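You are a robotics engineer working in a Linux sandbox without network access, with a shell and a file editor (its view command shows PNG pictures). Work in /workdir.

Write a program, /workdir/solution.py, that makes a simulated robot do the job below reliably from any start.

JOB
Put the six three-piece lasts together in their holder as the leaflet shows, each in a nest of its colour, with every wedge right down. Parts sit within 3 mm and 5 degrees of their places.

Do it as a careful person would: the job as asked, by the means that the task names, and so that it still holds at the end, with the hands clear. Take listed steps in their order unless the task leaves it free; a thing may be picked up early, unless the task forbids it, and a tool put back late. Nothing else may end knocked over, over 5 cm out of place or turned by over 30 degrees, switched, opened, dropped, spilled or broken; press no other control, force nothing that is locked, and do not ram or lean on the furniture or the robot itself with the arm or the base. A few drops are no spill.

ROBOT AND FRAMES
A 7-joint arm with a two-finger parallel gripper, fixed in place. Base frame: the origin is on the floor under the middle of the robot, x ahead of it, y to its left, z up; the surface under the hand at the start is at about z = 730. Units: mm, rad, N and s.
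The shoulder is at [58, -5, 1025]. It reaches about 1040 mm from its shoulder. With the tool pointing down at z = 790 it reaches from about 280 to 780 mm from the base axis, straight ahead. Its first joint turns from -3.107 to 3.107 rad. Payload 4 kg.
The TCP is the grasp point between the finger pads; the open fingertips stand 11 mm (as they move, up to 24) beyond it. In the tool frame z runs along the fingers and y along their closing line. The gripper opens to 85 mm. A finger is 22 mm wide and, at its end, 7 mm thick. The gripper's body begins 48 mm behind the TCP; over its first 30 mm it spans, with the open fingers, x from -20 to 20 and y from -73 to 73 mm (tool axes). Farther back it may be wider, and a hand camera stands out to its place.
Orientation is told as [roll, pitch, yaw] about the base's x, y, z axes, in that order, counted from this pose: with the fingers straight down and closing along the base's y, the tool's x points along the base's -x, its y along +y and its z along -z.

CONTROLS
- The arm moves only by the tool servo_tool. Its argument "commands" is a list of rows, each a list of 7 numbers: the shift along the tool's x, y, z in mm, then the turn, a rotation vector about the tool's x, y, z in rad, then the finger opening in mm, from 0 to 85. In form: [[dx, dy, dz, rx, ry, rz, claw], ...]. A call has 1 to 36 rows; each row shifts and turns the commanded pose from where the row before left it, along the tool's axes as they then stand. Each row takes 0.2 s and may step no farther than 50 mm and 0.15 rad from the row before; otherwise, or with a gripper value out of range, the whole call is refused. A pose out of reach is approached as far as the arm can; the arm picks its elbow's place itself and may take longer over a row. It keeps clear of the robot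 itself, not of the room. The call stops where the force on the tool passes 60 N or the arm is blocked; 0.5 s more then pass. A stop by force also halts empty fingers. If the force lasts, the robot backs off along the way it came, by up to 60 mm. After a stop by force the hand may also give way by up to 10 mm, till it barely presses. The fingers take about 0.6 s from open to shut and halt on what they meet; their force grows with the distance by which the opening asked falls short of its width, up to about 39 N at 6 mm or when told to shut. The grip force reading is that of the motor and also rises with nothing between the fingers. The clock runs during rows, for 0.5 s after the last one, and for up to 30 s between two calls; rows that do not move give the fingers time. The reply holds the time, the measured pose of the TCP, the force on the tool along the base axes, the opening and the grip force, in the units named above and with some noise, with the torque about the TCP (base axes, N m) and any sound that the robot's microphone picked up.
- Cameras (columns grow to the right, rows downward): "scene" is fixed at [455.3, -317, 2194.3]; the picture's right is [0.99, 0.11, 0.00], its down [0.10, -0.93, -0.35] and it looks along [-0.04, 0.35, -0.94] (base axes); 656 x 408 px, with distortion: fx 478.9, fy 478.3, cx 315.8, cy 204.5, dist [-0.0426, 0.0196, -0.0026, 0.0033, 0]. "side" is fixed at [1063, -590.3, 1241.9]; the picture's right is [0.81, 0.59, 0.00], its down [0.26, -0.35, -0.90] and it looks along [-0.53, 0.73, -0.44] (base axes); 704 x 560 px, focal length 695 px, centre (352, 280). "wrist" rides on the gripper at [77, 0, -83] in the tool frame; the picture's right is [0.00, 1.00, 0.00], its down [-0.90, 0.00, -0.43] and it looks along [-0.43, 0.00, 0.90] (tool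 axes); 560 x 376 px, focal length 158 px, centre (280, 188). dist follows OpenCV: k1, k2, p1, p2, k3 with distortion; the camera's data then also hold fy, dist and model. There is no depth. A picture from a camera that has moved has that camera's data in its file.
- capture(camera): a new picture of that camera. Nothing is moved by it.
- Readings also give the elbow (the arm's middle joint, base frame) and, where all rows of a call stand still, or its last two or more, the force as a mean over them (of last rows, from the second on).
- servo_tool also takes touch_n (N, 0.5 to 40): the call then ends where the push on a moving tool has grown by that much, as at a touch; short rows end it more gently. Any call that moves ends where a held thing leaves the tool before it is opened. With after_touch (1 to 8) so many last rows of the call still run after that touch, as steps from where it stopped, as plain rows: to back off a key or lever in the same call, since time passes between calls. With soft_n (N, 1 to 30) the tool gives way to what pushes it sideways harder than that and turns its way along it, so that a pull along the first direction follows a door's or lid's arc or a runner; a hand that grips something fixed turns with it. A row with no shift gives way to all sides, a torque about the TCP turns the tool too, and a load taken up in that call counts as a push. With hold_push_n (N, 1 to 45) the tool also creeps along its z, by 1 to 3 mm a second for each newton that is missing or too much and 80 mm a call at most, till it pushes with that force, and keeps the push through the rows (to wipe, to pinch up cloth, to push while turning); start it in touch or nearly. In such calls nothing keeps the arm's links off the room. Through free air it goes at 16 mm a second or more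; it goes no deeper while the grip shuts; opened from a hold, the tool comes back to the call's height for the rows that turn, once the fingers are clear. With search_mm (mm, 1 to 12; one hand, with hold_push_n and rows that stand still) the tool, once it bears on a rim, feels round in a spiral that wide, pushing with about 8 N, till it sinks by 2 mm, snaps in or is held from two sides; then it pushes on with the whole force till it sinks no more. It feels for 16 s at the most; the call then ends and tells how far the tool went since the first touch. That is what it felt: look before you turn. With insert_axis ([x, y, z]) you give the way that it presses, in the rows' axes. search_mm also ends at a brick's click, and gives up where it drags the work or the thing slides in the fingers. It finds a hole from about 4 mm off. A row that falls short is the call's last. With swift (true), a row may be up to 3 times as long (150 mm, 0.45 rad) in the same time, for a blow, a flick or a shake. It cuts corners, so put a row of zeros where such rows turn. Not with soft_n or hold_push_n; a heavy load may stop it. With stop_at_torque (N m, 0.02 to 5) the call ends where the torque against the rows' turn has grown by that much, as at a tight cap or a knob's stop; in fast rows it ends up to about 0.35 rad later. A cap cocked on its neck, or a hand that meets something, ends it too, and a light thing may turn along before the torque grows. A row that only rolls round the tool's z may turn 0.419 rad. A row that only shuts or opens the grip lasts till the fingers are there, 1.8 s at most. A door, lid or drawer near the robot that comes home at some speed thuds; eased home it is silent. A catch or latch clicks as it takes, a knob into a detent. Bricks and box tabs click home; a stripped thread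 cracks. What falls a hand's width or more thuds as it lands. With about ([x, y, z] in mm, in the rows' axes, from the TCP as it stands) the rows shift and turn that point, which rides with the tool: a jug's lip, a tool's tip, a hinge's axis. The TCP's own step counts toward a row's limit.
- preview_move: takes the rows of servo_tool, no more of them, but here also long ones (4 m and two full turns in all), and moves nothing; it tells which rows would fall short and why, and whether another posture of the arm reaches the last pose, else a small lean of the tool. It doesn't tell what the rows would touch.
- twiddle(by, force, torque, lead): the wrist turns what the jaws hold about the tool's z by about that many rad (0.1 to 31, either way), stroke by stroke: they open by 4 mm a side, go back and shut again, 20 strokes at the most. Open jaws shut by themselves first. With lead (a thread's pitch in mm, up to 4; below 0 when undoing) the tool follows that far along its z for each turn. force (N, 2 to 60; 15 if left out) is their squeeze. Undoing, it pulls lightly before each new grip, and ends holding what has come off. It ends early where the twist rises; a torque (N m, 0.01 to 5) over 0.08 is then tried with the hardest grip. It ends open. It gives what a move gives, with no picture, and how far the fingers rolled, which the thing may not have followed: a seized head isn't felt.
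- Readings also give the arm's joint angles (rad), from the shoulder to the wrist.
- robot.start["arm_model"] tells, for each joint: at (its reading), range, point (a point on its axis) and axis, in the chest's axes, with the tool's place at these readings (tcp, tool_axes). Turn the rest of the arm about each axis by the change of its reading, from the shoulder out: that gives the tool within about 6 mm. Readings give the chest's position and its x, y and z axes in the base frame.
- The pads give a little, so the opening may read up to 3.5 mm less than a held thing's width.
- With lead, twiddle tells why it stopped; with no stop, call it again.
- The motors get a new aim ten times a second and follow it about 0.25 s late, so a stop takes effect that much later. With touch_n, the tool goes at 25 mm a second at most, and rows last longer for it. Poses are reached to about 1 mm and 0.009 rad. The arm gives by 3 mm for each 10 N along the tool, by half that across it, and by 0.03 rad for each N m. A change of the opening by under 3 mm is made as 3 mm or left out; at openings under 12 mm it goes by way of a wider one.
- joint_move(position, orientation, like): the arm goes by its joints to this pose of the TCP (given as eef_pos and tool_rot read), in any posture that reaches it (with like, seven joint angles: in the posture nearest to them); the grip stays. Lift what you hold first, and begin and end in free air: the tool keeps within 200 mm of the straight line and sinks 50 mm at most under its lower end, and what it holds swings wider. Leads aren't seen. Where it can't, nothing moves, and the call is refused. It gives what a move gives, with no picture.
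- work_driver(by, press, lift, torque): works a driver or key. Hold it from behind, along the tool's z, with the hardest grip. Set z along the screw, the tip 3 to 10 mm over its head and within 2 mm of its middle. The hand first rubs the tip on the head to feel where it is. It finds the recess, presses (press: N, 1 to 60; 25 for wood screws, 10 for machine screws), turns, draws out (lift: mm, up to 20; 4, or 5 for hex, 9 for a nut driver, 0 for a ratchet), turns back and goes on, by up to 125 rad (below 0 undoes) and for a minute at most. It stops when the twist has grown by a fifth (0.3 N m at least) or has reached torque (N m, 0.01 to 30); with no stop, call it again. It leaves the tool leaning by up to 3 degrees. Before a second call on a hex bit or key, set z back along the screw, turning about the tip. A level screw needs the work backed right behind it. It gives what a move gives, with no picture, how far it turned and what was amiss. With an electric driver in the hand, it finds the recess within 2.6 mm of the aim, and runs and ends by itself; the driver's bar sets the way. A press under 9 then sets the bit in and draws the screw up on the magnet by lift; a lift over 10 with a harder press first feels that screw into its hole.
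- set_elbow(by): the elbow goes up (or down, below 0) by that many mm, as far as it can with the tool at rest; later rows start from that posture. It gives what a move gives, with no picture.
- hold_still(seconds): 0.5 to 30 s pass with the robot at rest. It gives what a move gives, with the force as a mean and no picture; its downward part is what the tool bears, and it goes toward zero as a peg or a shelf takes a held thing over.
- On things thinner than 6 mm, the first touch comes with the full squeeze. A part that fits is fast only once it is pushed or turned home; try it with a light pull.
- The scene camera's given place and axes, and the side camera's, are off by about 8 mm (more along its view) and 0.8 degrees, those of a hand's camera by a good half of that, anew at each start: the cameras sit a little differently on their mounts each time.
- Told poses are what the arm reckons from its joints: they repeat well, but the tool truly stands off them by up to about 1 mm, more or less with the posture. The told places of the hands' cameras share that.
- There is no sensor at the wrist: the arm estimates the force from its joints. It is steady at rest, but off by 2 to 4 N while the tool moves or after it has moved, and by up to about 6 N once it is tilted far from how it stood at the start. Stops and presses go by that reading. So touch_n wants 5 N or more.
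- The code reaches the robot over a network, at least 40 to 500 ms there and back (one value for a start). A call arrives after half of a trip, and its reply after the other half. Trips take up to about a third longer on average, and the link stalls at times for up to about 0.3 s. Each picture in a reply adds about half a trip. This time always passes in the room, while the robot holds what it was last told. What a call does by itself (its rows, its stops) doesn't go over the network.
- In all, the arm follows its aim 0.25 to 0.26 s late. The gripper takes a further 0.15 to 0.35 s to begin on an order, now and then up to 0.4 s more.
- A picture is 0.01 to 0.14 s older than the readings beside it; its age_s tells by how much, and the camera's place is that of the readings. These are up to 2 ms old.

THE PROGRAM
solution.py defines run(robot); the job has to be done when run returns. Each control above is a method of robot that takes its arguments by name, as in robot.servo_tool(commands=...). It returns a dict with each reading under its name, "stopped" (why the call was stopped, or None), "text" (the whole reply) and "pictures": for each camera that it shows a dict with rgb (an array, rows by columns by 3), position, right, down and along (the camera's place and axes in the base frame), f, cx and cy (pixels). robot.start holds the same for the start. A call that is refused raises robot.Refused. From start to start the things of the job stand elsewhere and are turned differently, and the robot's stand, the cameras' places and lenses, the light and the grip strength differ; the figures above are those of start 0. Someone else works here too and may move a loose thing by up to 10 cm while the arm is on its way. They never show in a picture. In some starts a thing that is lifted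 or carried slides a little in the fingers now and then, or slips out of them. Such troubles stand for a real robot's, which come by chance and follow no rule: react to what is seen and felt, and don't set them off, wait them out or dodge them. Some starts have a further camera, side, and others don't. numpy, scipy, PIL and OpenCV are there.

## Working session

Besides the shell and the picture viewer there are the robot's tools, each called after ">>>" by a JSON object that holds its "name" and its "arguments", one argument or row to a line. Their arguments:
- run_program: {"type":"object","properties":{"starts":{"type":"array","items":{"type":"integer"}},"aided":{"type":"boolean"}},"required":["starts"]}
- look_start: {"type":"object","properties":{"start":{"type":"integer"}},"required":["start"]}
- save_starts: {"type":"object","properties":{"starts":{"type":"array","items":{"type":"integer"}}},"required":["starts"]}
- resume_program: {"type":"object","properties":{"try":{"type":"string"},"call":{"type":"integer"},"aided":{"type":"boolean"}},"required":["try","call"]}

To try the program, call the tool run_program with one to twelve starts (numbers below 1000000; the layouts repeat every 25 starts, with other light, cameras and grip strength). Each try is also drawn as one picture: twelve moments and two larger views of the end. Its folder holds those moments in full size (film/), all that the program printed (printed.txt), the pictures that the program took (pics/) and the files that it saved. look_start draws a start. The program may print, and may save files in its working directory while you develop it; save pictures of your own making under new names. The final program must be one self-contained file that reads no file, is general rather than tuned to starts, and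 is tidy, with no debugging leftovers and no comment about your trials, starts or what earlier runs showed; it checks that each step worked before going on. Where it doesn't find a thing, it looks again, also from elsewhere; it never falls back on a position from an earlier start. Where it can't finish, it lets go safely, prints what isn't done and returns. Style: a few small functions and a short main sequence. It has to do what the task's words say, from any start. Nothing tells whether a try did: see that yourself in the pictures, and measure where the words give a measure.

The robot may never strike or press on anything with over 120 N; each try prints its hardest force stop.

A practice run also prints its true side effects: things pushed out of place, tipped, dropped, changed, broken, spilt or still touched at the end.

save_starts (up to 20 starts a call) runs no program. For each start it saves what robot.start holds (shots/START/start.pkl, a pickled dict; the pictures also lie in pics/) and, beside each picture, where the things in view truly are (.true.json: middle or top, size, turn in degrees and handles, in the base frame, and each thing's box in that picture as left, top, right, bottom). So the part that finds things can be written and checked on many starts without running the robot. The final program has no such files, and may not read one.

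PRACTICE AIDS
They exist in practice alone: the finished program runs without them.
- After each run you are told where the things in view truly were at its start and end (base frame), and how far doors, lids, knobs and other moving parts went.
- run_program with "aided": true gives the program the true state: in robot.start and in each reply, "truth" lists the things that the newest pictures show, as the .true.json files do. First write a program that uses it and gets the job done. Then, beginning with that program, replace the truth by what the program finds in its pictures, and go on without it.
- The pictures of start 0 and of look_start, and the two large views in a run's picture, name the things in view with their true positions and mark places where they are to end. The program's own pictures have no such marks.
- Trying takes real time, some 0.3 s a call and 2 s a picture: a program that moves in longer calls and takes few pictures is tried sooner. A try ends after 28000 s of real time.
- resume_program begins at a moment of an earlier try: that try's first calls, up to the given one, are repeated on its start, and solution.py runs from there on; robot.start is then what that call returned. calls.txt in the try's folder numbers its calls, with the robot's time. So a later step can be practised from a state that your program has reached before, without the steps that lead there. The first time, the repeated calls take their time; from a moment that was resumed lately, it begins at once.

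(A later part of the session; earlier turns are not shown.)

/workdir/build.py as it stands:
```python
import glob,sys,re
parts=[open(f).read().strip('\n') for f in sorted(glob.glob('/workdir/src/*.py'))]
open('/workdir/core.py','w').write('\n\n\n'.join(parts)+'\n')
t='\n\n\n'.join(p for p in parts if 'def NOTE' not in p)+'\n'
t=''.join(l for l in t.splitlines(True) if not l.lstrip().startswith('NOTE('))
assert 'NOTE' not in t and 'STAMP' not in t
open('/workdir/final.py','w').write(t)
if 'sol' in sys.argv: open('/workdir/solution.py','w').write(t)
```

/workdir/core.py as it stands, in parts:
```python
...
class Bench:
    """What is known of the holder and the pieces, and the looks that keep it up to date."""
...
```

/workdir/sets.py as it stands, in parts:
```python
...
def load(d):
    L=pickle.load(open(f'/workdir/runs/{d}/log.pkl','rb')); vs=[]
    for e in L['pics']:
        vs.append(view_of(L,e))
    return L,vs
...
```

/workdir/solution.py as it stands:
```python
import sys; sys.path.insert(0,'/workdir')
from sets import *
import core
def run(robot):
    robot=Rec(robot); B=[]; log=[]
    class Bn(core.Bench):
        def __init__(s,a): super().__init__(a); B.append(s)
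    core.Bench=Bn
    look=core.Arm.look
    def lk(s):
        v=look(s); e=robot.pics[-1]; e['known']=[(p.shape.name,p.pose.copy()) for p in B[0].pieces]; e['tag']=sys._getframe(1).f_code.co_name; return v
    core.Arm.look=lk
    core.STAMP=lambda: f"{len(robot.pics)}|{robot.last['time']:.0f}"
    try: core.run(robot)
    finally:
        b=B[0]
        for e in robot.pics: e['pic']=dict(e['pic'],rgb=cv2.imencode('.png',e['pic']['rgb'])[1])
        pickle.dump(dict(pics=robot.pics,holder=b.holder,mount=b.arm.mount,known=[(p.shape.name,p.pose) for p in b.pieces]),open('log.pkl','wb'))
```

>>> {"name": "run_program", "arguments": {
  "starts": [323,304,311]
}}

```text
start 323: the program ran to its end; ended at 1046 s after 543 calls; force stops 0; side effects: none; picture: runs/042_start323/film.png
truly, at the start (base frame, mm): left last toe middle [292.0, 680.0, 760.0], turned -55.0 degrees; last heel middle [733.0, -112.0, 765.0], turned 91.0 degrees; last wedge middle [555.0, 152.0, 772.0], turned 6.0 degrees; right last toe middle [917.0, -79.0, 756.0], turned 70.0 degrees; last heel middle [121.0, 551.0, 756.0], turned -113.0 degrees; last wedge middle [372.0, 339.0, 772.0], turned 116.0 degrees; left last toe middle [982.0, -7.0, 758.0], turned -66.0 degrees; last heel middle [258.0, 293.0, 767.0], turned -71.0 degrees; last wedge middle [403.0, 184.0, 774.0], turned -50.0 degrees; right last toe middle [251.0, 435.0, 767.0], turned -1.0 degrees; last heel middle [498.0, 74.0, 767.0], turned -9.0 degrees; last wedge middle [590.0, 21.0, 774.0], turned -34.0 degrees; left last toe middle [826.0, 10.0, 769.0], turned 18.0 degrees; last heel middle [79.0, 509.0, 751.0], turned 33.0 degrees; last wedge middle [460.0, 127.0, 776.0], turned -41.0 degrees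; right last toe middle [329.0, 513.0, 769.0], turned -50.0 degrees
truly, at the end (base frame, mm): left last toe middle [457.0, 473.0, 781.0], turned -46.0 degrees; last heel middle [409.0, 426.0, 781.0], turned -46.0 degrees; last wedge middle [427.0, 445.0, 788.0], turned -46.0 degrees; right last toe middle [515.0, 416.0, 781.0], turned -45.0 degrees; last heel middle [468.0, 368.0, 781.0], turned -45.0 degrees; last wedge middle [487.0, 387.0, 788.0], turned 135.0 degrees; left last toe middle [576.0, 357.0, 783.0], turned -45.0 degrees; last heel middle [582.0, 250.0, 783.0], turned -46.0 degrees; last wedge middle [603.0, 269.0, 790.0], turned -45.0 degrees; right last toe middle [633.0, 300.0, 783.0], turned -45.0 degrees; last heel middle [524.0, 308.0, 783.0], turned -45.0 degrees; last wedge middle [544.0, 327.0, 790.0], turned -45.0 degrees; left last toe middle [695.0, 242.0, 785.0], turned -46.0 degrees; last heel middle [640.0, 187.0, 785.0], turned -45.0 degrees; last wedge middle [661.0, 209.0, 792.0], turned -45.0 degrees; right last toe middle [752.0, 183.0, 785.0], turned -45.0 degrees
All six lasts are in their nests.

start 304: the program ran to its end; ended at 858 s after 550 calls; force stops 0; side effects: none; picture: runs/042_start304/film.png
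truly, at the start (base frame, mm): left last toe middle [638.0, -162.0, 765.0], turned -19.0 degrees; last heel middle [192.0, -614.0, 765.0], turned 27.0 degrees; last wedge middle [325.0, -424.0, 772.0], turned -135.0 degrees; right last toe middle [32.0, -680.0, 762.0], turned 0.0 degrees; last heel middle [676.0, 19.0, 756.0], turned 178.0 degrees; last wedge middle [471.0, -242.0, 772.0], turned -133.0 degrees; left last toe middle [192.0, -844.0, 763.0], turned 139.0 degrees; last heel middle [451.0, -152.0, 767.0], turned -110.0 degrees; last wedge middle [342.0, -254.0, 774.0], turned 120.0 degrees; right last toe middle [901.0, -174.0, 758.0], turned -75.0 degrees; last heel middle [151.0, -486.0, 767.0], turned 29.0 degrees; last wedge middle [260.0, -442.0, 774.0], turned -29.0 degrees; left last toe middle [73.0, -808.0, 760.0], turned 96.0 degrees; last heel middle [511.0, -82.0, 769.0], turned -127.0 degrees; last wedge middle [283.0, -359.0, 776.0], turned -81.0 degrees; right last toe middle [772.0, -41.0, 760.0], turned 106.0 degrees
truly, at the end (base frame, mm): left last toe middle [650.0, -350.0, 781.0], turned -135.0 degrees; last heel middle [602.0, -301.0, 781.0], turned -137.0 degrees; last wedge middle [564.0, -380.0, 788.0], turned -134.0 degrees; right last toe middle [593.0, -408.0, 781.0], turned -134.0 degrees; last heel middle [545.0, -361.0, 781.0], turned -134.0 degrees; last wedge middle [622.0, -322.0, 788.0], turned -135.0 degrees; left last toe middle [534.0, -469.0, 783.0], turned -135.0 degrees; last heel middle [425.0, -477.0, 783.0], turned -135.0 degrees; last wedge middle [446.0, -497.0, 790.0], turned 45.0 degrees; right last toe middle [477.0, -527.0, 783.0], turned -135.0 degrees; last heel middle [484.0, -418.0, 783.0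], turned -134.0 degrees; last wedge middle [504.0, -438.0, 790.0], turned 45.0 degrees; left last toe middle [418.0, -589.0, 785.0], turned -136.0 degrees; last heel middle [365.0, -534.0, 785.0], turned -135.0 degrees; last wedge middle [386.0, -555.0, 792.0], turned -135.0 degrees; right last toe middle [361.0, -646.0, 785.0], turned -135.0 degrees
All six lasts are in their nests.

start 311: the program ran to its end; ended at 943 s after 531 calls; force stops 0; side effects: none; picture: runs/042_start311/film.png
truly, at the start (base frame, mm): left last toe middle [284.0, 677.0, 765.0], turned 53.0 degrees; last heel middle [769.0, -168.0, 756.0], turned 19.0 degrees; last wedge middle [484.0, 189.0, 772.0], turned 78.0 degrees; right last toe middle [794.0, 100.0, 765.0], turned 176.0 degrees; last heel middle [62.0, 476.0, 765.0], turned 30.0 degrees; last wedge middle [314.0, 378.0, 772.0], turned -100.0 degrees; left last toe middle [892.0, 39.0, 765.0], turned 17.0 degrees; last heel middle [266.0, 293.0, 767.0], turned -160.0 degrees; last wedge middle [368.0, 219.0, 774.0], turned -50.0 degrees; right last toe middle [274.0, 516.0, 767.0], turned -40.0 degrees; last heel middle [554.0, 7.0, 767.0], turned 49.0 degrees; last wedge middle [548.0, 131.0, 774.0], turned -48.0 degrees; left last toe middle [821.0, -40.0, 765.0], turned -32.0 degrees; last heel middle [162.0, 462.0, 769.0], turned -145.0 degrees; last wedge middle [424.0, 163.0, 776.0], turned -41.0 degrees; right last toe middle [201.0, 592.0, 769.0], turned 45.0 degrees
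truly, at the end (base frame, mm): left last toe middle [422.0, 508.0, 781.0], turned -45.0 degrees; last heel middle [374.0, 461.0, 781.0], turned -45.0 degrees; last wedge middle [393.0, 480.0, 788.0], turned 135.0 degrees; right last toe middle [479.0, 451.0, 781.0], turned -44.0 degrees; last heel middle [433.0, 402.0, 781.0], turned -44.0 degrees; last wedge middle [452.0, 421.0, 788.0], turned -44.0 degrees; left last toe middle [540.0, 393.0, 783.0], turned -44.0 degrees; last heel middle [547.0, 283.0, 783.0], turned -45.0 degrees; last wedge middle [509.0, 362.0, 790.0], turned -45.0 degrees; right last toe middle [598.0, 335.0, 783.0], turned -45.0 degrees; last heel middle [489.0, 342.0, 783.0], turned -45.0 degrees; last wedge middle [568.0, 303.0, 790.0], turned -45.0 degrees; left last toe middle [659.0, 277.0, 785.0], turned -45.0 degrees; last heel middle [664.0, 164.0, 785.0], turned -45.0 degrees; last wedge middle [626.0, 245.0, 792.0], turned -45.0 degrees; right last toe middle [717.0, 219.0, 785.0], turned -45.0 degrees
The blue right toe was not moved as planned: it slipped.
All six lasts are in their nests.
```

```bash
cd /workdir && for s in 323 311; do echo == $s; grep -E ">>|!!|slid|stop|lost|stray|unwind" runs/042_start$s/notes.txt | cut -c1-150; done; grep -h -A3 ">>" runs/042_start*/notes.txt | grep " hold " | awk '{print $3}' | sort -n | head -5
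```

```text
== 323
0|0 unwind [0.6 0.8 1.4 1.4 -0.8 1.5 -2.3]
35|112 >> yellow right toe nest 3 [252.6 427.2 757.2] lean 0.37 0.01 [603.6 267.1] up 1.00 1.00 c 6.00 in [0.0 0.0 0.0]
38|159 slid 0.76 [-0.0 -0.3 3.5] 2.53
40|171 >> blue right toe nest 5 [324.7 508.0 758.1] lean 5.22 5.00 [720.4 148.7] up 1.00 1.00 c 7.77 in [0.0 0.0 0.0]
45|204 >> green left toe nest 0 [289.7 674.4 751.1] lean 21.17 15.00 [427.8 444.1] up 0.98 1.00 c 6.17 in [7.1 -7.1 0.0]
50|235 >> green right toe nest None [924.0 -81.6 747.2] lean 30.15 30.00 [268.4 560.1] up 1.00 1.00 c 5.09 in [-28.3 28.3 -0.0]
55|279 >> green right toe nest 1 [303.5 562.9 756.3] lean 0.16 0.01 [486.6 385.3] up 1.00 1.00 c 4.15 in [0.0 0.0 0.0]
60|314 >> yellow left toe nest None [976.7 -10.9 748.8] lean 45.12 45.00 [266.2 561.4] up 1.00 1.00 c 6.79 in [-20.0 34.6 -0.0]
65|354 >> yellow left toe nest 2 [302.4 562.5 757.5] lean 4.97 5.00 [544.8 325.9] up 1.00 1.00 c 5.72 in [0.0 0.0 0.0]
70|384 >> blue left toe nest None [829.7 2.9 758.4] lean 14.81 15.00 [283.3 528.3] up 1.00 1.00 c 3.16 in [0.0 0.0 0.0]
75|425 >> blue left toe nest 4 [303.2 560.6 758.6] lean 0.28 0.01 [661.6 207.5] up 1.00 1.00 c 3.60 in [0.0 0.0 0.0]
90|485 >> yellow heel nest 3 [261.2 293.0 763.4] lean 0.11 0.01 [603.6 267.1] up 1.00 1.00 c 1.29 in [45.0 77.9 -0.0]
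95|517 >> blue heel nest 5 [644.9 -25.7 765.3] lean 0.33 0.01 [720.4 148.7] up 1.00 1.00 c 1.33 in [28.3 28.3 0.0]
100|550 >> green heel nest 1 [124.7 551.1 753.3] lean 0.57 0.01 [486.6 385.3] up 1.00 1.00 c 1.41 in [34.6 -20.0 0.0]
105|582 >> yellow heel nest 2 [500.8 75.1 763.5] lean 0.52 0.01 [544.8 325.9] up 1.00 1.00 c 2.02 in [86.9 23.3 0.0]
110|611 >> green heel nest 0 [732.2 -112.4 760.8] lean 15.11 15.00 [427.8 444.1] up 1.00 1.00 c 1.43 in [69.3 -40.0 0.0]
115|654 >> blue heel nest None [81.7 506.3 748.8] lean 40.29 30.00 [319.5 562.4] up -0.01 0.94 c 2.01 in [77.3 20.7 0.0]
123|709 >> blue heel nest 4 [284.1 562.1 766.5] lean 0.32 0.01 [661.6 207.5] up 1.00 1.00 c 1.33 in [0.0 0.0 0.0]
138|770 >> blue wedge nest 5 [425.4 253.8 767.8] lean 0.59 0.01 [720.4 148.7] up 1.00 1.00 c 0.48 in [0.0 0.0 0.0]
142|812 >> blue wedge nest 4 [460.6 126.4 768.3] lean 0.76 0.01 [661.6 207.5] up 1.00 1.00 c 0.48 in [49.5 49.5 0.0]
146|852 >> green wedge nest 1 [373.0 338.9 763.9] lean 0.32 0.01 [486.6 385.3] up 1.00 1.00 c 0.68 in [0.0 0.0 0.0]
150|889 >> green wedge nest 0 [556.5 151.1 764.3] lean 0.80 0.01 [427.8 444.1] up 1.00 1.00 c 0.68 in [0.0 0.0 0.0]
154|927 >> yellow wedge nest 3 [404.6 183.3 766.6] lean 0.67 0.01 [603.6 267.1] up 1.00 1.00 c 0.54 in [60.6 35.0 0.0]
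158|964 >> yellow wedge nest 2 [591.6 21.0 767.3] lean 1.20 0.01 [544.8 325.9] up 1.00 1.00 c 0.54 in [43.3 25.0 0.0]
== 311
0|0 unwind [-0.0 0.3 -0.6 1.6 0.2 1.3 2.5]
35|105 >> yellow right toe nest 3 [270.4 508.7 758.5] lean 0.11 0.01 [567.4 301.3] up 1.00 1.00 c 6.00 in [0.0 0.0 0.0]
40|153 >> green left toe nest 0 [289.2 672.4 756.1] lean 15.11 15.01 [391.7 478.4] up 1.00 1.00 c 6.17 in [0.0 0.0 0.0]
45|184 >> blue right toe nest 5 [206.3 585.2 758.6] lean 0.13 0.01 [684.2 183.0] up 1.00 1.00 c 8.11 in [0.0 0.0 0.0]
47|204 stop stopped in row 10: the held thing left the tool; the command [-372.6 270.2 1.3] 64.86 [0.6 1.9 1.3] [0.8 0.8 -0.4 1.3 0.3 1.1 0.7]
47|204 !! it slipped
51|216 >> blue right toe nest 5 [302.9 516.5 758.6] lean 5.04 5.01 [684.2 183.0] up 1.00 1.00 c 7.77 in [0.0 0.0 0.0]
56|246 >> green right toe nest None [795.0 104.3 756.3] lean 9.97 10.00 [685.0 55.3] up 1.00 1.00 c 3.05 in [0.0 0.0 0.0]
61|285 >> green right toe nest 1 [720.3 59.7 756.6] lean 0.12 0.01 [450.5 419.6] up 1.00 1.00 c 4.15 in [0.0 0.0 0.0]
66|314 >> yellow left toe nest None [892.8 32.4 754.5] lean 31.38 35.00 [291.0 550.6] up 0.98 1.00 c 3.76 in [5.0 8.7 0.0]
71|352 >> yellow left toe nest 2 [308.5 582.1 757.7] lean 5.09 4.99 [508.6 360.1] up 1.00 1.00 c 5.72 in [0.0 0.0 0.0]
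76|381 >> blue left toe nest None [816.3 -46.2 754.4] lean 11.57 25.00 [289.8 548.4] up 0.97 1.00 c 3.96 in [0.0 10.0 -0.0]
81|419 >> blue left toe nest 4 [309.9 582.3 759.0] lean 0.35 0.01 [625.4 241.8] up 1.00 1.00 c 3.60 in [0.0 0.0 0.0]
96|473 >> yellow heel nest 3 [267.0 290.0 763.9] lean 0.22 0.01 [567.4 301.3] up 1.00 1.00 c 1.29 in [52.0 30.0 0.0]
101|508 >> green heel nest 1 [62.3 476.2 762.7] lean 0.17 0.01 [450.5 419.6] up 1.00 1.00 c 1.41 in [86.6 50.0 0.0]
106|538 >> blue heel nest 5 [163.6 459.2 765.3] lean 0.15 0.01 [684.2 183.0] up 1.00 1.00 c 1.33 in [34.6 20.0 0.0]
111|569 >> yellow heel nest 2 [553.2 7.2 763.7] lean 0.21 0.01 [508.6 360.1] up 1.00 1.00 c 1.29 in [56.6 56.6 0.0]
116|599 >> blue heel nest 4 [628.8 -60.1 765.5] lean 0.47 0.01 [625.4 241.8] up 1.00 1.00 c 1.33 in [69.3 40.0 0.0]
121|630 >> green heel nest 0 [769.3 -168.4 752.6] lean 10.68 9.99 [391.7 478.4] up 1.00 1.00 c 1.36 in [0.0 80.0 -0.0]
136|685 >> blue wedge nest 5 [389.1 288.2 768.4] lean 0.84 0.01 [684.2 183.0] up 1.00 1.00 c 0.48 in [0.0 0.0 0.0]
140|725 >> green wedge nest 1 [313.7 376.0 763.8] lean 0.98 0.01 [450.5 419.6] up 1.00 1.00 c 0.68 in [0.0 0.0 0.0]
144|762 >> blue wedge nest 4 [425.0 160.7 768.9] lean 0.98 0.01 [625.4 241.8] up 1.00 1.00 c 0.48 in [20.7 77.3 0.0]
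148|798 >> green wedge nest 0 [484.6 186.4 764.1] lean 0.92 0.01 [391.7 478.4] up 1.00 1.00 c 0.68 in [8.7 -5.0 0.0]
152|833 >> yellow wedge nest 3 [548.6 128.7 766.4] lean 0.46 0.01 [567.4 301.3] up 1.00 1.00 c 0.54 in [0.0 0.0 0.0]
156|867 >> yellow wedge nest 2 [368.4 217.5 767.2] lean 0.64 0.01 [508.6 360.1] up 1.00 1.00 c 0.54 in [60.6 35.0 0.0]
0.59
0.64
0.66
0.68
0.70
```

View /workdir/runs/042_start323/film.png

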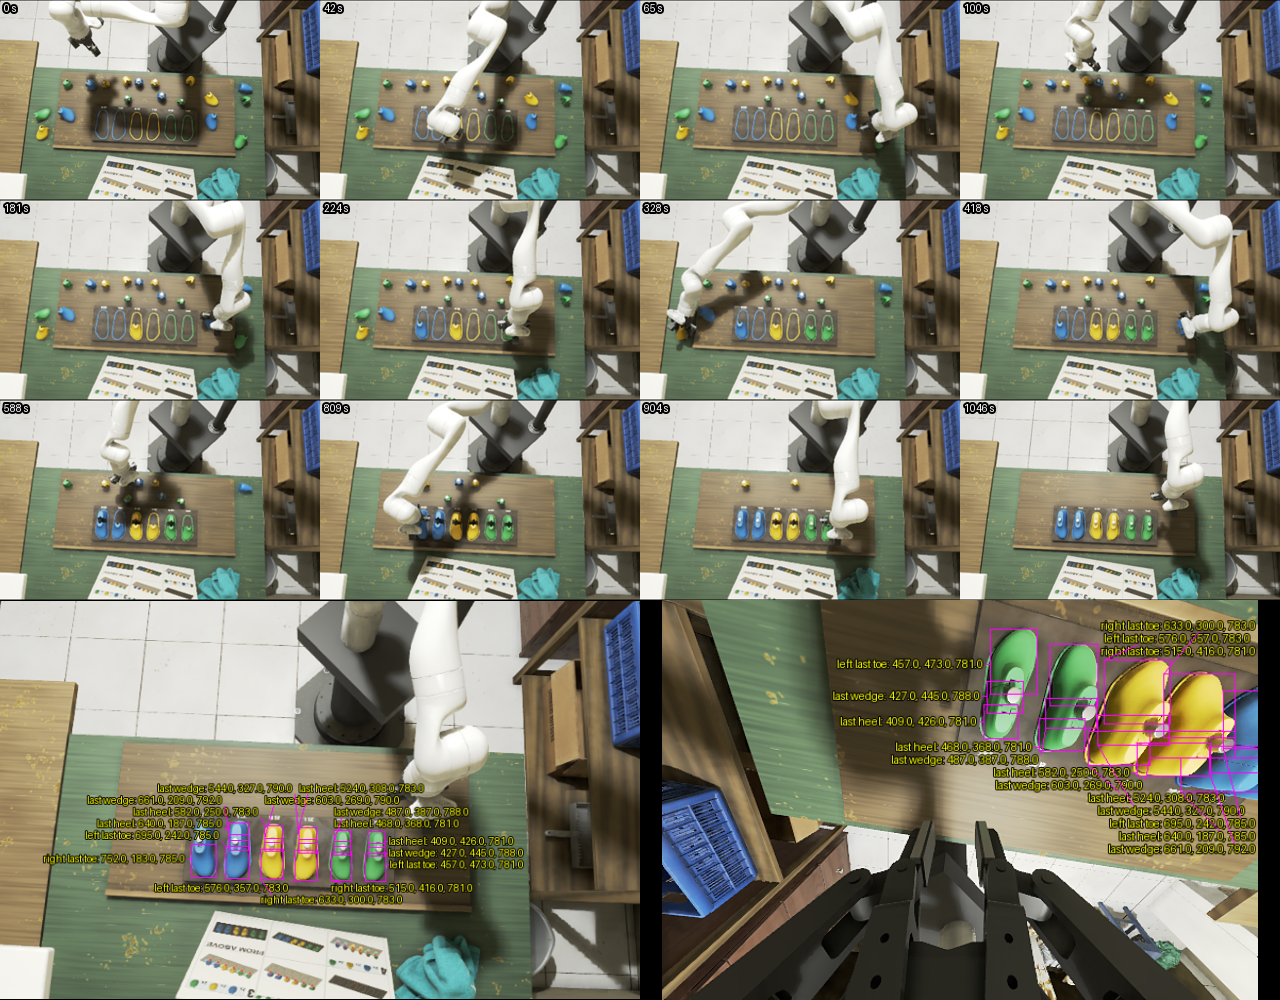

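```bash
cd /workdir && python3 build.py sol && md5sum solution.py final.py && diff final_041.py final.py; python3 -m pyflakes solution.py 2>/dev/null; awk 'length>124' solution.py
```

```text
1cd2c3cb975d308cf505334437a42410  solution.py
1cd2c3cb975d308cf505334437a42410  final.py
10c10
< from itertools import islice, product
---
> from itertools import islice, product, takewhile
325a326,330
> def leeway(points):
>     """How far points in the holder's frame lie from the bench's edge, or 130 mm if that is less."""
>     return np.minimum(np.minimum(590 - np.abs(points[..., 0]), points[..., 1] + 283), 130)
> 
> 
1021a1027,1044
>     def can_pass(self, pose, grasp):
>         body = carry(pose, np.r_[self.shape.skin[::3], self.shape.outer])
>         local = carry(inv(self.holder), body)
>         aloft = (local[:, 2] > floor_z(local, 10) + 5).all()
>         return aloft and self.others.query(body, distance_upper_bound=12)[0].min() > 12 and self.can_use(pose, grasp)
> 
>     def inward(self, pose, grasp):
>         """The level shift, through free room, that takes the held piece farthest from the bench's edge."""
>         def merit(shift):
>             return leeway(carry(inv(self.holder), carry(pose, self.shape.middle) + shift)) - norm(shift) / 8
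> 
>         shifts = [np.zeros(3)]
>         for direction in turn("z", np.arange(0, 181, 15)[:, None])[:, :, 0] @ self.holder[:3, :3].T:
>             lane = np.arange(0, 121, 10)[:, None] * direction
>             lane = lane[1:np.argmax([*map(merit, lane)]) + 1]
>             shifts += takewhile(lambda shift: self.can_pass(frame(shift) @ pose, grasp), lane)
>         return max(shifts, key=merit)
> 
1026c1049,1050
<         spots = carry(self.holder, local[(floor_z(local, 50) == floor_z(local, -50)) & (local[:, 2] < -10)])
---
>         local = local[(floor_z(local, 50) == floor_z(local, -50)) & (local[:, 2] < -10)]
>         spots = carry(self.holder, local)
1028c1052
<         merit = np.minimum(room, 95) - np.maximum(np.abs(norm(spots[:, :2], axis=1) - 570) - 80, 0) / 3
---
>         merit = np.minimum(room, 95) + (leeway(local) - np.maximum(np.abs(norm(spots[:, :2], axis=1) - 570) - 80, 0)) / 3
1058a1083
>             extra -= leeway(carry(inv(self.holder), place[:3, 3])) / 15
1097a1123
>         self.nests = [*range(6)]  # those that have not been given up
1268c1294,1299
<         return [place for place in product(kinds, range(6)) if self.occupant(*place) is None]
---
>         return [place for place in product(kinds, self.nests) if self.occupant(*place) is None]
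> 
>     def undone(self):
>         empty = [place for place in product(KINDS, range(6)) if self.occupant(*place) is None]
>         places = dict.fromkeys(empty + [(piece.shape.kind, nest) for piece, nest in self.strays(3)])
>         return [f"{shape_for(kind, nest).name} in nest {nest + 1}" for kind, nest in places]
1289a1321
>         self.inward = bench.planner(piece).inward(raised(piece.pose, 18), grasp)
1363a1396,1404
>     def lift(self):
>         """Lifts the piece a little. One near the bench's edge is taken inward while it is still low."""
>         low = raised(self.arm.aim, 18)
>         inside = frame(self.inward) @ low
>         lane = line(low, inside, 25) if self.inward.any() else []
>         self.arm.follow(line(self.arm.aim, low, 12) + lane + line(inside, raised(inside, 17), 12))
>         self.piece.pose = self.arm.tool @ self.held
>         self.check_hold(self.arm.look())
> 
1366,1367c1407
<         self.arm.move(raised(self.arm.aim, 35), 12)
<         self.check_hold(self.arm.look())
---
>         self.lift()
1480c1520,1521
<     """Moves pieces till a look over the holder shows all those of some kinds in their places."""
---
>     """Moves pieces till a look over the holder shows all those of some kinds in their places.
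>     A nest for which no piece can be had is given up."""
1494c1535,1537
<             raise Trouble("a piece cannot be found or taken")
---
>             kind, nest = bench.vacancies(kinds)[0]
>             print(f"No {shape_for(kind, nest).name} can be found or taken for nest {nest + 1}.")
>             bench.nests.remove(nest)
1509,1510d1551
<     if bench.strays(3):
<         raise Trouble("a piece stays off its place")
1521d1561
<         print("All six lasts are in their nests.")
1523,1525c1563,1565
<         places = bench.vacancies(KINDS) + [(piece.shape.kind, nest) for piece, nest in bench.strays(3)]
<         undone = [f"{shape_for(kind, nest).name} in nest {nest + 1}" for kind, nest in dict.fromkeys(places)]
<         print(f"Stopped, as {trouble}. Not done: {', '.join(undone)}.")
---
>         print(f"Stopped, as {trouble}.")
>     undone = bench.undone()
>     print(f"Not done: {', '.join(undone)}." if undone else "All six lasts are in their nests.")
```

>>> {"name": "resume_program", "arguments": {
  "try": "041_start323",
  "call": 326
}}

```text
start 323: the program ran to its end; ended at 684 s after 24 calls; force stops 0; side effects: tl yellow left heel on the floor; picture: runs/043_start323/film.png
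truly, at the start (base frame, mm): left last toe middle [292.0, 680.0, 760.0], turned -55.0 degrees; last heel middle [733.0, -112.0, 765.0], turned 91.0 degrees; last wedge middle [555.0, 152.0, 772.0], turned 6.0 degrees; right last toe middle [917.0, -79.0, 756.0], turned 70.0 degrees; last heel middle [121.0, 551.0, 756.0], turned -113.0 degrees; last wedge middle [372.0, 339.0, 772.0], turned 116.0 degrees; left last toe middle [982.0, -7.0, 758.0], turned -66.0 degrees; last heel middle [258.0, 293.0, 767.0], turned -71.0 degrees; last wedge middle [403.0, 184.0, 774.0], turned -50.0 degrees; right last toe middle [251.0, 435.0, 767.0], turned -1.0 degrees; last heel middle [498.0, 74.0, 767.0], turned -9.0 degrees; last wedge middle [590.0, 21.0, 774.0], turned -34.0 degrees; left last toe middle [826.0, 10.0, 769.0], turned 18.0 degrees; last heel middle [79.0, 509.0, 751.0], turned 33.0 degrees; last wedge middle [460.0, 127.0, 776.0], turned -41.0 degrees; right last toe middle [329.0, 513.0, 769.0], turned -50.0 degrees
truly, at the end (base frame, mm): left last toe middle [457.0, 473.0, 781.0], turned -46.0 degrees; last heel middle [733.0, -112.0, 765.0], turned 91.0 degrees; last wedge middle [555.0, 152.0, 772.0], turned 6.0 degrees; right last toe middle [514.0, 416.0, 781.0], turned -45.0 degrees; last heel middle [121.0, 551.0, 756.0], turned -113.0 degrees; last wedge middle [372.0, 339.0, 772.0], turned 116.0 degrees; left last toe middle [575.0, 356.0, 783.0], turned -45.0 degrees; last heel middle [-656.0, 119.0, 18.0], turned 143.0 degrees; last wedge middle [403.0, 184.0, 774.0], turned -50.0 degrees; right last toe middle [632.0, 298.0, 783.0], turned -45.0 degrees; last heel middle [498.0, 74.0, 767.0], turned -9.0 degrees; last wedge middle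 [590.0, 21.0, 774.0], turned -34.0 degrees; left last toe middle [694.0, 240.0, 785.0], turned -46.0 degrees; last heel middle [79.0, 509.0, 751.0], turned 33.0 degrees; last wedge middle [460.0, 127.0, 776.0], turned -41.0 degrees; right last toe middle [752.0, 183.0, 785.0], turned -45.0 degrees
Stopped, as the holder was not found.
Not done: green left toe in nest 1, green right toe in nest 2, yellow left toe in nest 3, yellow right toe in nest 4, blue left toe in nest 5, blue right toe in nest 6, green heel in nest 1, green heel in nest 2, yellow heel in nest 3, yellow heel in nest 4, blue heel in nest 5, blue heel in nest 6, green wedge in nest 1, green wedge in nest 2, yellow wedge in nest 3, yellow wedge in nest 4, blue wedge in nest 5, blue wedge in nest 6.
```

```bash
cd /workdir && cat > solution.py <<'E'
import sys; sys.path.insert(0,'/workdir')
import core, pickle, harness
L=pickle.load(open('/workdir/runs/042_start323/log.pkl','rb'))
def fh(s): s.holder, s.arm.mount = L['holder'], L['mount']
core.Bench.find_holder=fh
run=harness.run
E
```

```text
(no output)
```

>>> {"name": "resume_program", "arguments": {
  "try": "041_start323",
  "call": 326
}}

```text
start 323: the program ran to its end; ended at 1912 s after 779 calls; force stops 0; side effects: tl yellow left heel on the floor; picture: runs/044_start323/film.png
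truly, at the start (base frame, mm): left last toe middle [292.0, 680.0, 760.0], turned -55.0 degrees; last heel middle [733.0, -112.0, 765.0], turned 91.0 degrees; last wedge middle [555.0, 152.0, 772.0], turned 6.0 degrees; right last toe middle [917.0, -79.0, 756.0], turned 70.0 degrees; last heel middle [121.0, 551.0, 756.0], turned -113.0 degrees; last wedge middle [372.0, 339.0, 772.0], turned 116.0 degrees; left last toe middle [982.0, -7.0, 758.0], turned -66.0 degrees; last heel middle [258.0, 293.0, 767.0], turned -71.0 degrees; last wedge middle [403.0, 184.0, 774.0], turned -50.0 degrees; right last toe middle [251.0, 435.0, 767.0], turned -1.0 degrees; last heel middle [498.0, 74.0, 767.0], turned -9.0 degrees; last wedge middle [590.0, 21.0, 774.0], turned -34.0 degrees; left last toe middle [826.0, 10.0, 769.0], turned 18.0 degrees; last heel middle [79.0, 509.0, 751.0], turned 33.0 degrees; last wedge middle [460.0, 127.0, 776.0], turned -41.0 degrees; right last toe middle [329.0, 513.0, 769.0], turned -50.0 degrees
truly, at the end (base frame, mm): left last toe middle [457.0, 473.0, 781.0], turned -46.0 degrees; last heel middle [409.0, 427.0, 781.0], turned -46.0 degrees; last wedge middle [487.0, 387.0, 788.0], turned -45.0 degrees; right last toe middle [515.0, 416.0, 781.0], turned -45.0 degrees; last heel middle [468.0, 367.0, 781.0], turned -45.0 degrees; last wedge middle [428.0, 445.0, 788.0], turned 135.0 degrees; left last toe middle [575.0, 356.0, 783.0], turned -45.0 degrees; last heel middle [-656.0, 119.0, 18.0], turned 143.0 degrees; last wedge middle [403.0, 184.0, 774.0], turned -50.0 degrees; right last toe middle [633.0, 300.0, 783.0], turned -44.0 degrees; last heel middle [583.0, 248.0, 783.0], turned -44.0 degrees; last wedge middle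 [603.0, 269.0, 790.0], turned -44.0 degrees; left last toe middle [695.0, 241.0, 785.0], turned -45.0 degrees; last heel middle [640.0, 188.0, 785.0], turned -45.0 degrees; last wedge middle [662.0, 209.0, 792.0], turned -45.0 degrees; right last toe middle [752.0, 184.0, 785.0], turned -45.0 degrees
The blue heel was not moved as planned: it slipped.
No yellow heel can be found or taken for nest 3.
Not done: yellow heel in nest 3, yellow wedge in nest 3.
```

```bash
cd /workdir && python3 build.py sol && md5sum solution.py final.py && grep -nE "open\(|pickle|truth|imwrite|\.save\(|NOTE|TODO|sys\.path" solution.py; python3 -c "import solution; print('imports')"; ls runs | tail -5
```

```text
1cd2c3cb975d308cf505334437a42410  solution.py
1cd2c3cb975d308cf505334437a42410  final.py
imports
042_start304
042_start311
042_start323
043_start323
044_start323
```

>>> {"name": "run_program", "arguments": {
  "starts": [325,326,327,328,329,330]
}}

```text
start 325: the program ran to its end; ended at 1207 s after 576 calls; force stops 0; side effects: none; picture: runs/045_start325/film.png
truly, at the start (base frame, mm): left last toe middle [313.0, 614.0, 763.0], turned -156.0 degrees; last heel middle [804.0, -162.0, 765.0], turned -70.0 degrees; last wedge middle [578.0, 133.0, 772.0], turned 179.0 degrees; right last toe middle [882.0, -83.0, 765.0], turned 83.0 degrees; last heel middle [108.0, 477.0, 756.0], turned 75.0 degrees; last wedge middle [425.0, 282.0, 772.0], turned -99.0 degrees; left last toe middle [888.0, 66.0, 767.0], turned 168.0 degrees; last heel middle [315.0, 291.0, 767.0], turned 96.0 degrees; last wedge middle [411.0, 122.0, 774.0], turned -33.0 degrees; right last toe middle [247.0, 541.0, 766.0], turned -138.0 degrees; last heel middle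 [535.0, 6.0, 767.0], turned -17.0 degrees; last wedge middle [641.0, 35.0, 774.0], turned 120.0 degrees; left last toe middle [687.0, -78.0, 769.0], turned 74.0 degrees; last heel middle [260.0, 329.0, 769.0], turned -45.0 degrees; last wedge middle [490.0, 67.0, 776.0], turned 121.0 degrees; right last toe middle [432.0, 532.0, 769.0], turned -42.0 degrees
truly, at the end (base frame, mm): left last toe middle [492.0, 438.0, 781.0], turned -46.0 degrees; last heel middle [444.0, 392.0, 781.0], turned -46.0 degrees; last wedge middle [522.0, 351.0, 788.0], turned 135.0 degrees; right last toe middle [549.0, 380.0, 781.0], turned -45.0 degrees; last heel middle [503.0, 332.0, 781.0], turned -45.0 degrees; last wedge middle [463.0, 410.0, 788.0], turned -46.0 degrees; left last toe middle [611.0, 322.0, 783.0], turned -44.0 degrees; last heel middle [559.0, 272.0, 783.0], turned -44.0 degrees; last wedge middle [580.0, 292.0, 790.0], turned -44.0 degrees; right last toe middle [668.0, 263.0, 783.0], turned -45.0 degrees; last heel middle [618.0, 212.0, 783.0], turned -45.0 degrees; last wedge middle [637.0, 232.0, 790.0], turned 135.0 degrees; left last toe middle [730.0, 205.0, 785.0], turned -46.0 degrees; last heel middle [674.0, 151.0, 785.0], turned -46.0 degrees; last wedge middle [755.0, 114.0, 792.0], turned 137.0 degrees; right last toe middle [787.0, 148.0, 785.0], turned -44.0 degrees
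The blue right toe was not moved as planned: it sits askew in the fingers.
The blue heel was not moved as planned: it sits askew in the fingers.
All six lasts are in their nests.

start 326: the program ran to its end; ended at 952 s after 569 calls; force stops 0; side effects: none; picture: runs/045_start326/film.png
truly, at the start (base frame, mm): left last toe middle [722.0, 455.0, 765.0], turned -163.0 degrees; last heel middle [741.0, -319.0, 765.0], turned 98.0 degrees; last wedge middle [525.0, 42.0, 772.0], turned -145.0 degrees; right last toe middle [472.0, -386.0, 756.0], turned 165.0 degrees; last heel middle [468.0, 590.0, 756.0], turned 74.0 degrees; last wedge middle [530.0, 255.0, 772.0], turned -91.0 degrees; left last toe middle [556.0, -208.0, 767.0], turned 14.0 degrees; last heel middle [548.0, 325.0, 767.0], turned 67.0 degrees; last wedge middle [465.0, 145.0, 774.0], turned -95.0 degrees; right last toe middle [566.0, 538.0, 767.0], turned 145.0 degrees; last heel middle [416.0, -143.0, 767.0], turned -140.0 degrees; last wedge middle [536.0, -25.0, 774.0], turned 22.0 degrees; left last toe middle [662.0, -405.0, 760.0], turned -64.0 degrees; last heel middle [418.0, 452.0, 769.0], turned -155.0 degrees; last wedge middle [465.0, 65.0, 776.0], turned -86.0 degrees; right last toe middle [543.0, 422.0, 769.0], turned -73.0 degrees
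truly, at the end (base frame, mm): left last toe middle [707.0, 311.0, 781.0], turned -90.0 degrees; last heel middle [639.0, 312.0, 781.0], turned -90.0 degrees; last wedge middle [666.0, 312.0, 788.0], turned -90.0 degrees; right last toe middle [707.0, 230.0, 781.0], turned -89.0 degrees; last heel middle [639.0, 229.0, 781.0], turned -90.0 degrees; last wedge middle [666.0, 229.0, 788.0], turned -90.0 degrees; left last toe middle [709.0, 146.0, 783.0], turned -89.0 degrees; last heel middle [637.0, 145.0, 783.0], turned -89.0 degrees; last wedge middle [666.0, 63.0, 790.0], turned -90.0 degrees; right last toe middle [709.0, 64.0, 783.0], turned -90.0 degrees; last heel middle [637.0, 63.0, 783.0], turned -91.0 degrees; last wedge middle [666.0, 146.0, 790.0], turned 91.0 degrees; left last toe middle [712.0, -21.0, 785.0], turned -90.0 degrees; last heel middle [633.0, -103.0, 785.0], turned -90.0 degrees; last wedge middle [664.0, -103.0, 792.0], turned -90.0 degrees; right last toe middle [711.0, -102.0, 785.0], turned -90.0 degrees
The green left toe was not moved as planned: the grip missed.
All six lasts are in their nests.

start 327: the program ran to its end; ended at 863 s after 556 calls; force stops 0; side effects: none; picture: runs/045_start327/film.png
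truly, at the start (base frame, mm): left last toe middle [627.0, 116.0, 765.0], turned -25.0 degrees; last heel middle [483.0, -681.0, 756.0], turned 68.0 degrees; last wedge middle [430.0, -270.0, 772.0], turned -90.0 degrees; right last toe middle [615.0, -509.0, 765.0], turned -92.0 degrees; last heel middle [334.0, 169.0, 765.0], turned -104.0 degrees; last wedge middle [405.0, -59.0, 772.0], turned -93.0 degrees; left last toe middle [601.0, -658.0, 764.0], turned -24.0 degrees; last heel middle [353.0, 35.0, 767.0], turned -147.0 degrees; last wedge middle [326.0, -158.0, 774.0], turned 100.0 degrees; right last toe middle [508.0, 121.0, 767.0], turned -85.0 degrees; last heel middle [337.0, -432.0, 767.0], turned 5.0 degrees; last wedge middle [416.0, -363.0, 774.0], turned 155.0 degrees; left last toe middle [491.0, -511.0, 769.0], turned -91.0 degrees; last heel middle [406.0, 137.0, 769.0], turned 132.0 degrees; last wedge middle [328.0, -245.0, 776.0], turned -100.0 degrees; right last toe middle [504.0, 248.0, 769.0], turned -49.0 degrees
truly, at the end (base frame, mm): left last toe middle [608.0, 12.0, 781.0], turned -90.0 degrees; last heel middle [539.0, 12.0, 781.0], turned -90.0 degrees; last wedge middle [566.0, 12.0, 788.0], turned -90.0 degrees; right last toe middle [608.0, -70.0, 781.0], turned -90.0 degrees; last heel middle [541.0, -71.0, 781.0], turned -90.0 degrees; last wedge middle [567.0, -71.0, 788.0], turned -90.0 degrees; left last toe middle [608.0, -154.0, 783.0], turned -90.0 degrees; last heel middle [537.0, -153.0, 783.0], turned -90.0 degrees; last wedge middle [565.0, -154.0, 790.0], turned 90.0 degrees; right last toe middle [610.0, -236.0, 783.0], turned -89.0 degrees; last heel middle [538.0, -237.0, 783.0], turned -89.0 degrees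; last wedge middle [566.0, -236.0, 790.0], turned -89.0 degrees; left last toe middle [611.0, -320.0, 785.0], turned -90.0 degrees; last heel middle [535.0, -321.0, 785.0], turned -90.0 degrees; last wedge middle [564.0, -403.0, 792.0], turned -92.0 degrees; right last toe middle [611.0, -403.0, 785.0], turned -90.0 degrees
All six lasts are in their nests.

start 328: the program ran to its end; ended at 1092 s after 608 calls; force stops 0; side effects: none; picture: runs/045_start328/film.png
truly, at the start (base frame, mm): left last toe middle [263.0, 437.0, 765.0], turned -154.0 degrees; last heel middle [845.0, 58.0, 765.0], turned 9.0 degrees; last wedge middle [530.0, 148.0, 772.0], turned -45.0 degrees; right last toe middle [837.0, -43.0, 765.0], turned 33.0 degrees; last heel middle [242.0, 535.0, 765.0], turned 50.0 degrees; last wedge middle [347.0, 313.0, 772.0], turned 170.0 degrees; left last toe middle [951.0, -33.0, 758.0], turned 70.0 degrees; last heel middle [302.0, 270.0, 767.0], turned 31.0 degrees; last wedge middle [382.0, 168.0, 774.0], turned -157.0 degrees; right last toe middle [153.0, 580.0, 758.0], turned 139.0 degrees; last heel middle [602.0, -32.0, 767.0], turned -18.0 degrees; last wedge middle [571.0, 98.0, 774.0], turned -160.0 degrees; left last toe middle [710.0, -18.0, 769.0], turned -142.0 degrees; last heel middle [209.0, 644.0, 760.0], turned 26.0 degrees; last wedge middle [444.0, 103.0, 776.0], turned 145.0 degrees; right last toe middle [339.0, 554.0, 769.0], turned -55.0 degrees
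truly, at the end (base frame, mm): left last toe middle [456.0, 473.0, 781.0], turned -45.0 degrees; last heel middle [407.0, 426.0, 781.0], turned -46.0 degrees; last wedge middle [486.0, 386.0, 788.0], turned -43.0 degrees; right last toe middle [514.0, 415.0, 781.0], turned -44.0 degrees; last heel middle [466.0, 367.0, 781.0], turned -47.0 degrees; last wedge middle [426.0, 445.0, 788.0], turned 134.0 degrees; left last toe middle [576.0, 357.0, 783.0], turned -45.0 degrees; last heel middle [523.0, 305.0, 783.0], turned -44.0 degrees; last wedge middle [544.0, 326.0, 790.0], turned 136.0 degrees; right last toe middle [632.0, 300.0, 783.0], turned -44.0 degrees; last heel middle [582.0, 248.0, 783.0], turned -44.0 degrees; last wedge middle [602.0, 268.0, 790.0], turned -44.0 degrees; left last toe middle [694.0, 240.0, 785.0], turned -46.0 degrees; last heel middle [698.0, 129.0, 785.0], turned -45.0 degrees; last wedge middle [661.0, 209.0, 792.0], turned 135.0 degrees; right last toe middle [752.0, 184.0, 785.0], turned -45.0 degrees
The green left toe was not moved as planned: it is not seen where it was set down.
All six lasts are in their nests.

start 329: the program ran to its end; ended at 1028 s after 602 calls; force stops 0; side effects: none; picture: runs/045_start329/film.png
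truly, at the start (base frame, mm): left last toe middle [638.0, -162.0, 765.0], turned -19.0 degrees; last heel middle [192.0, -614.0, 765.0], turned 27.0 degrees; last wedge middle [325.0, -424.0, 772.0], turned -135.0 degrees; right last toe middle [32.0, -680.0, 762.0], turned 0.0 degrees; last heel middle [676.0, 19.0, 756.0], turned 178.0 degrees; last wedge middle [471.0, -242.0, 772.0], turned -133.0 degrees; left last toe middle [192.0, -844.0, 763.0], turned 139.0 degrees; last heel middle [451.0, -152.0, 767.0], turned -110.0 degrees; last wedge middle [342.0, -254.0, 774.0], turned 120.0 degrees; right last toe middle [901.0, -174.0, 758.0], turned -75.0 degrees; last heel middle [151.0, -486.0, 767.0], turned 29.0 degrees; last wedge middle [260.0, -442.0, 774.0], turned -29.0 degrees; left last toe middle [73.0, -808.0, 760.0], turned 96.0 degrees; last heel middle [511.0, -82.0, 769.0], turned -127.0 degrees; last wedge middle [283.0, -359.0, 776.0], turned -81.0 degrees; right last toe middle [772.0, -41.0, 760.0], turned 106.0 degrees
truly, at the end (base frame, mm): left last toe middle [650.0, -350.0, 781.0], turned -136.0 degrees; last heel middle [603.0, -302.0, 781.0], turned -135.0 degrees; last wedge middle [622.0, -321.0, 788.0], turned -135.0 degrees; right last toe middle [592.0, -408.0, 781.0], turned -135.0 degrees; last heel middle [544.0, -361.0, 781.0], turned -135.0 degrees; last wedge middle [563.0, -380.0, 788.0], turned -135.0 degrees; left last toe middle [534.0, -469.0, 783.0], turned -135.0 degrees; last heel middle [425.0, -476.0, 783.0], turned -135.0 degrees; last wedge middle [504.0, -438.0, 790.0], turned 45.0 degrees; right last toe middle [476.0, -527.0, 783.0], turned -135.0 degrees; last heel middle [484.0, -418.0, 783.0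], turned -135.0 degrees; last wedge middle [445.0, -496.0, 790.0], turned 46.0 degrees; left last toe middle [418.0, -588.0, 785.0], turned -135.0 degrees; last heel middle [364.0, -533.0, 785.0], turned -135.0 degrees; last wedge middle [386.0, -555.0, 792.0], turned -135.0 degrees; right last toe middle [360.0, -646.0, 785.0], turned -135.0 degrees
The blue left toe was not moved as planned: it slipped.
All six lasts are in their nests.

start 330: the program ran to its end; ended at 1141 s after 630 calls; force stops 0; side effects: none; picture: runs/045_start330/film.png
truly, at the start (base frame, mm): left last toe middle [343.0, 629.0, 765.0], turned 22.0 degrees; last heel middle [745.0, -87.0, 765.0], turned -94.0 degrees; last wedge middle [576.0, 124.0, 772.0], turned -158.0 degrees; right last toe middle [893.0, 67.0, 765.0], turned 1.0 degrees; last heel middle [191.0, 561.0, 747.0], turned -141.0 degrees; last wedge middle [407.0, 272.0, 772.0], turned -46.0 degrees; left last toe middle [947.0, -52.0, 764.0], turned -4.0 degrees; last heel middle [355.0, 197.0, 767.0], turned -49.0 degrees; last wedge middle [438.0, 148.0, 774.0], turned -50.0 degrees; right last toe middle [284.0, 439.0, 767.0], turned 42.0 degrees; last heel middle [571.0, -35.0, 767.0], turned -96.0 degrees; last wedge middle [588.0, 57.0, 774.0], turned 148.0 degrees; left last toe middle [827.0, -23.0, 769.0], turned 57.0 degrees; last heel middle [234.0, 595.0, 750.0], turned -140.0 degrees; last wedge middle [467.0, 55.0, 776.0], turned 72.0 degrees; right last toe middle [431.0, 532.0, 769.0], turned -42.0 degrees
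truly, at the end (base frame, mm): left last toe middle [492.0, 438.0, 781.0], turned -45.0 degrees; last heel middle [504.0, 332.0, 781.0], turned -45.0 degrees; last wedge middle [464.0, 410.0, 788.0], turned -45.0 degrees; right last toe middle [550.0, 380.0, 781.0], turned -44.0 degrees; last heel middle [445.0, 391.0, 781.0], turned -45.0 degrees; last wedge middle [523.0, 351.0, 788.0], turned -44.0 degrees; left last toe middle [611.0, 322.0, 783.0], turned -45.0 degrees; last heel middle [559.0, 272.0, 783.0], turned -47.0 degrees; last wedge middle [580.0, 292.0, 790.0], turned -45.0 degrees; right last toe middle [668.0, 264.0, 783.0], turned -44.0 degrees; last heel middle [617.0, 211.0, 783.0], turned -44.0 degrees; last wedge middle [638.0, 233.0, 790.0], turned 136.0 degrees; left last toe middle [728.0, 205.0, 785.0], turned -45.0 degrees; last heel middle [674.0, 151.0, 785.0], turned -44.0 degrees; last wedge middle [754.0, 114.0, 792.0], turned 135.0 degrees; right last toe middle [787.0, 147.0, 785.0], turned -45.0 degrees
All six lasts are in their nests.
```

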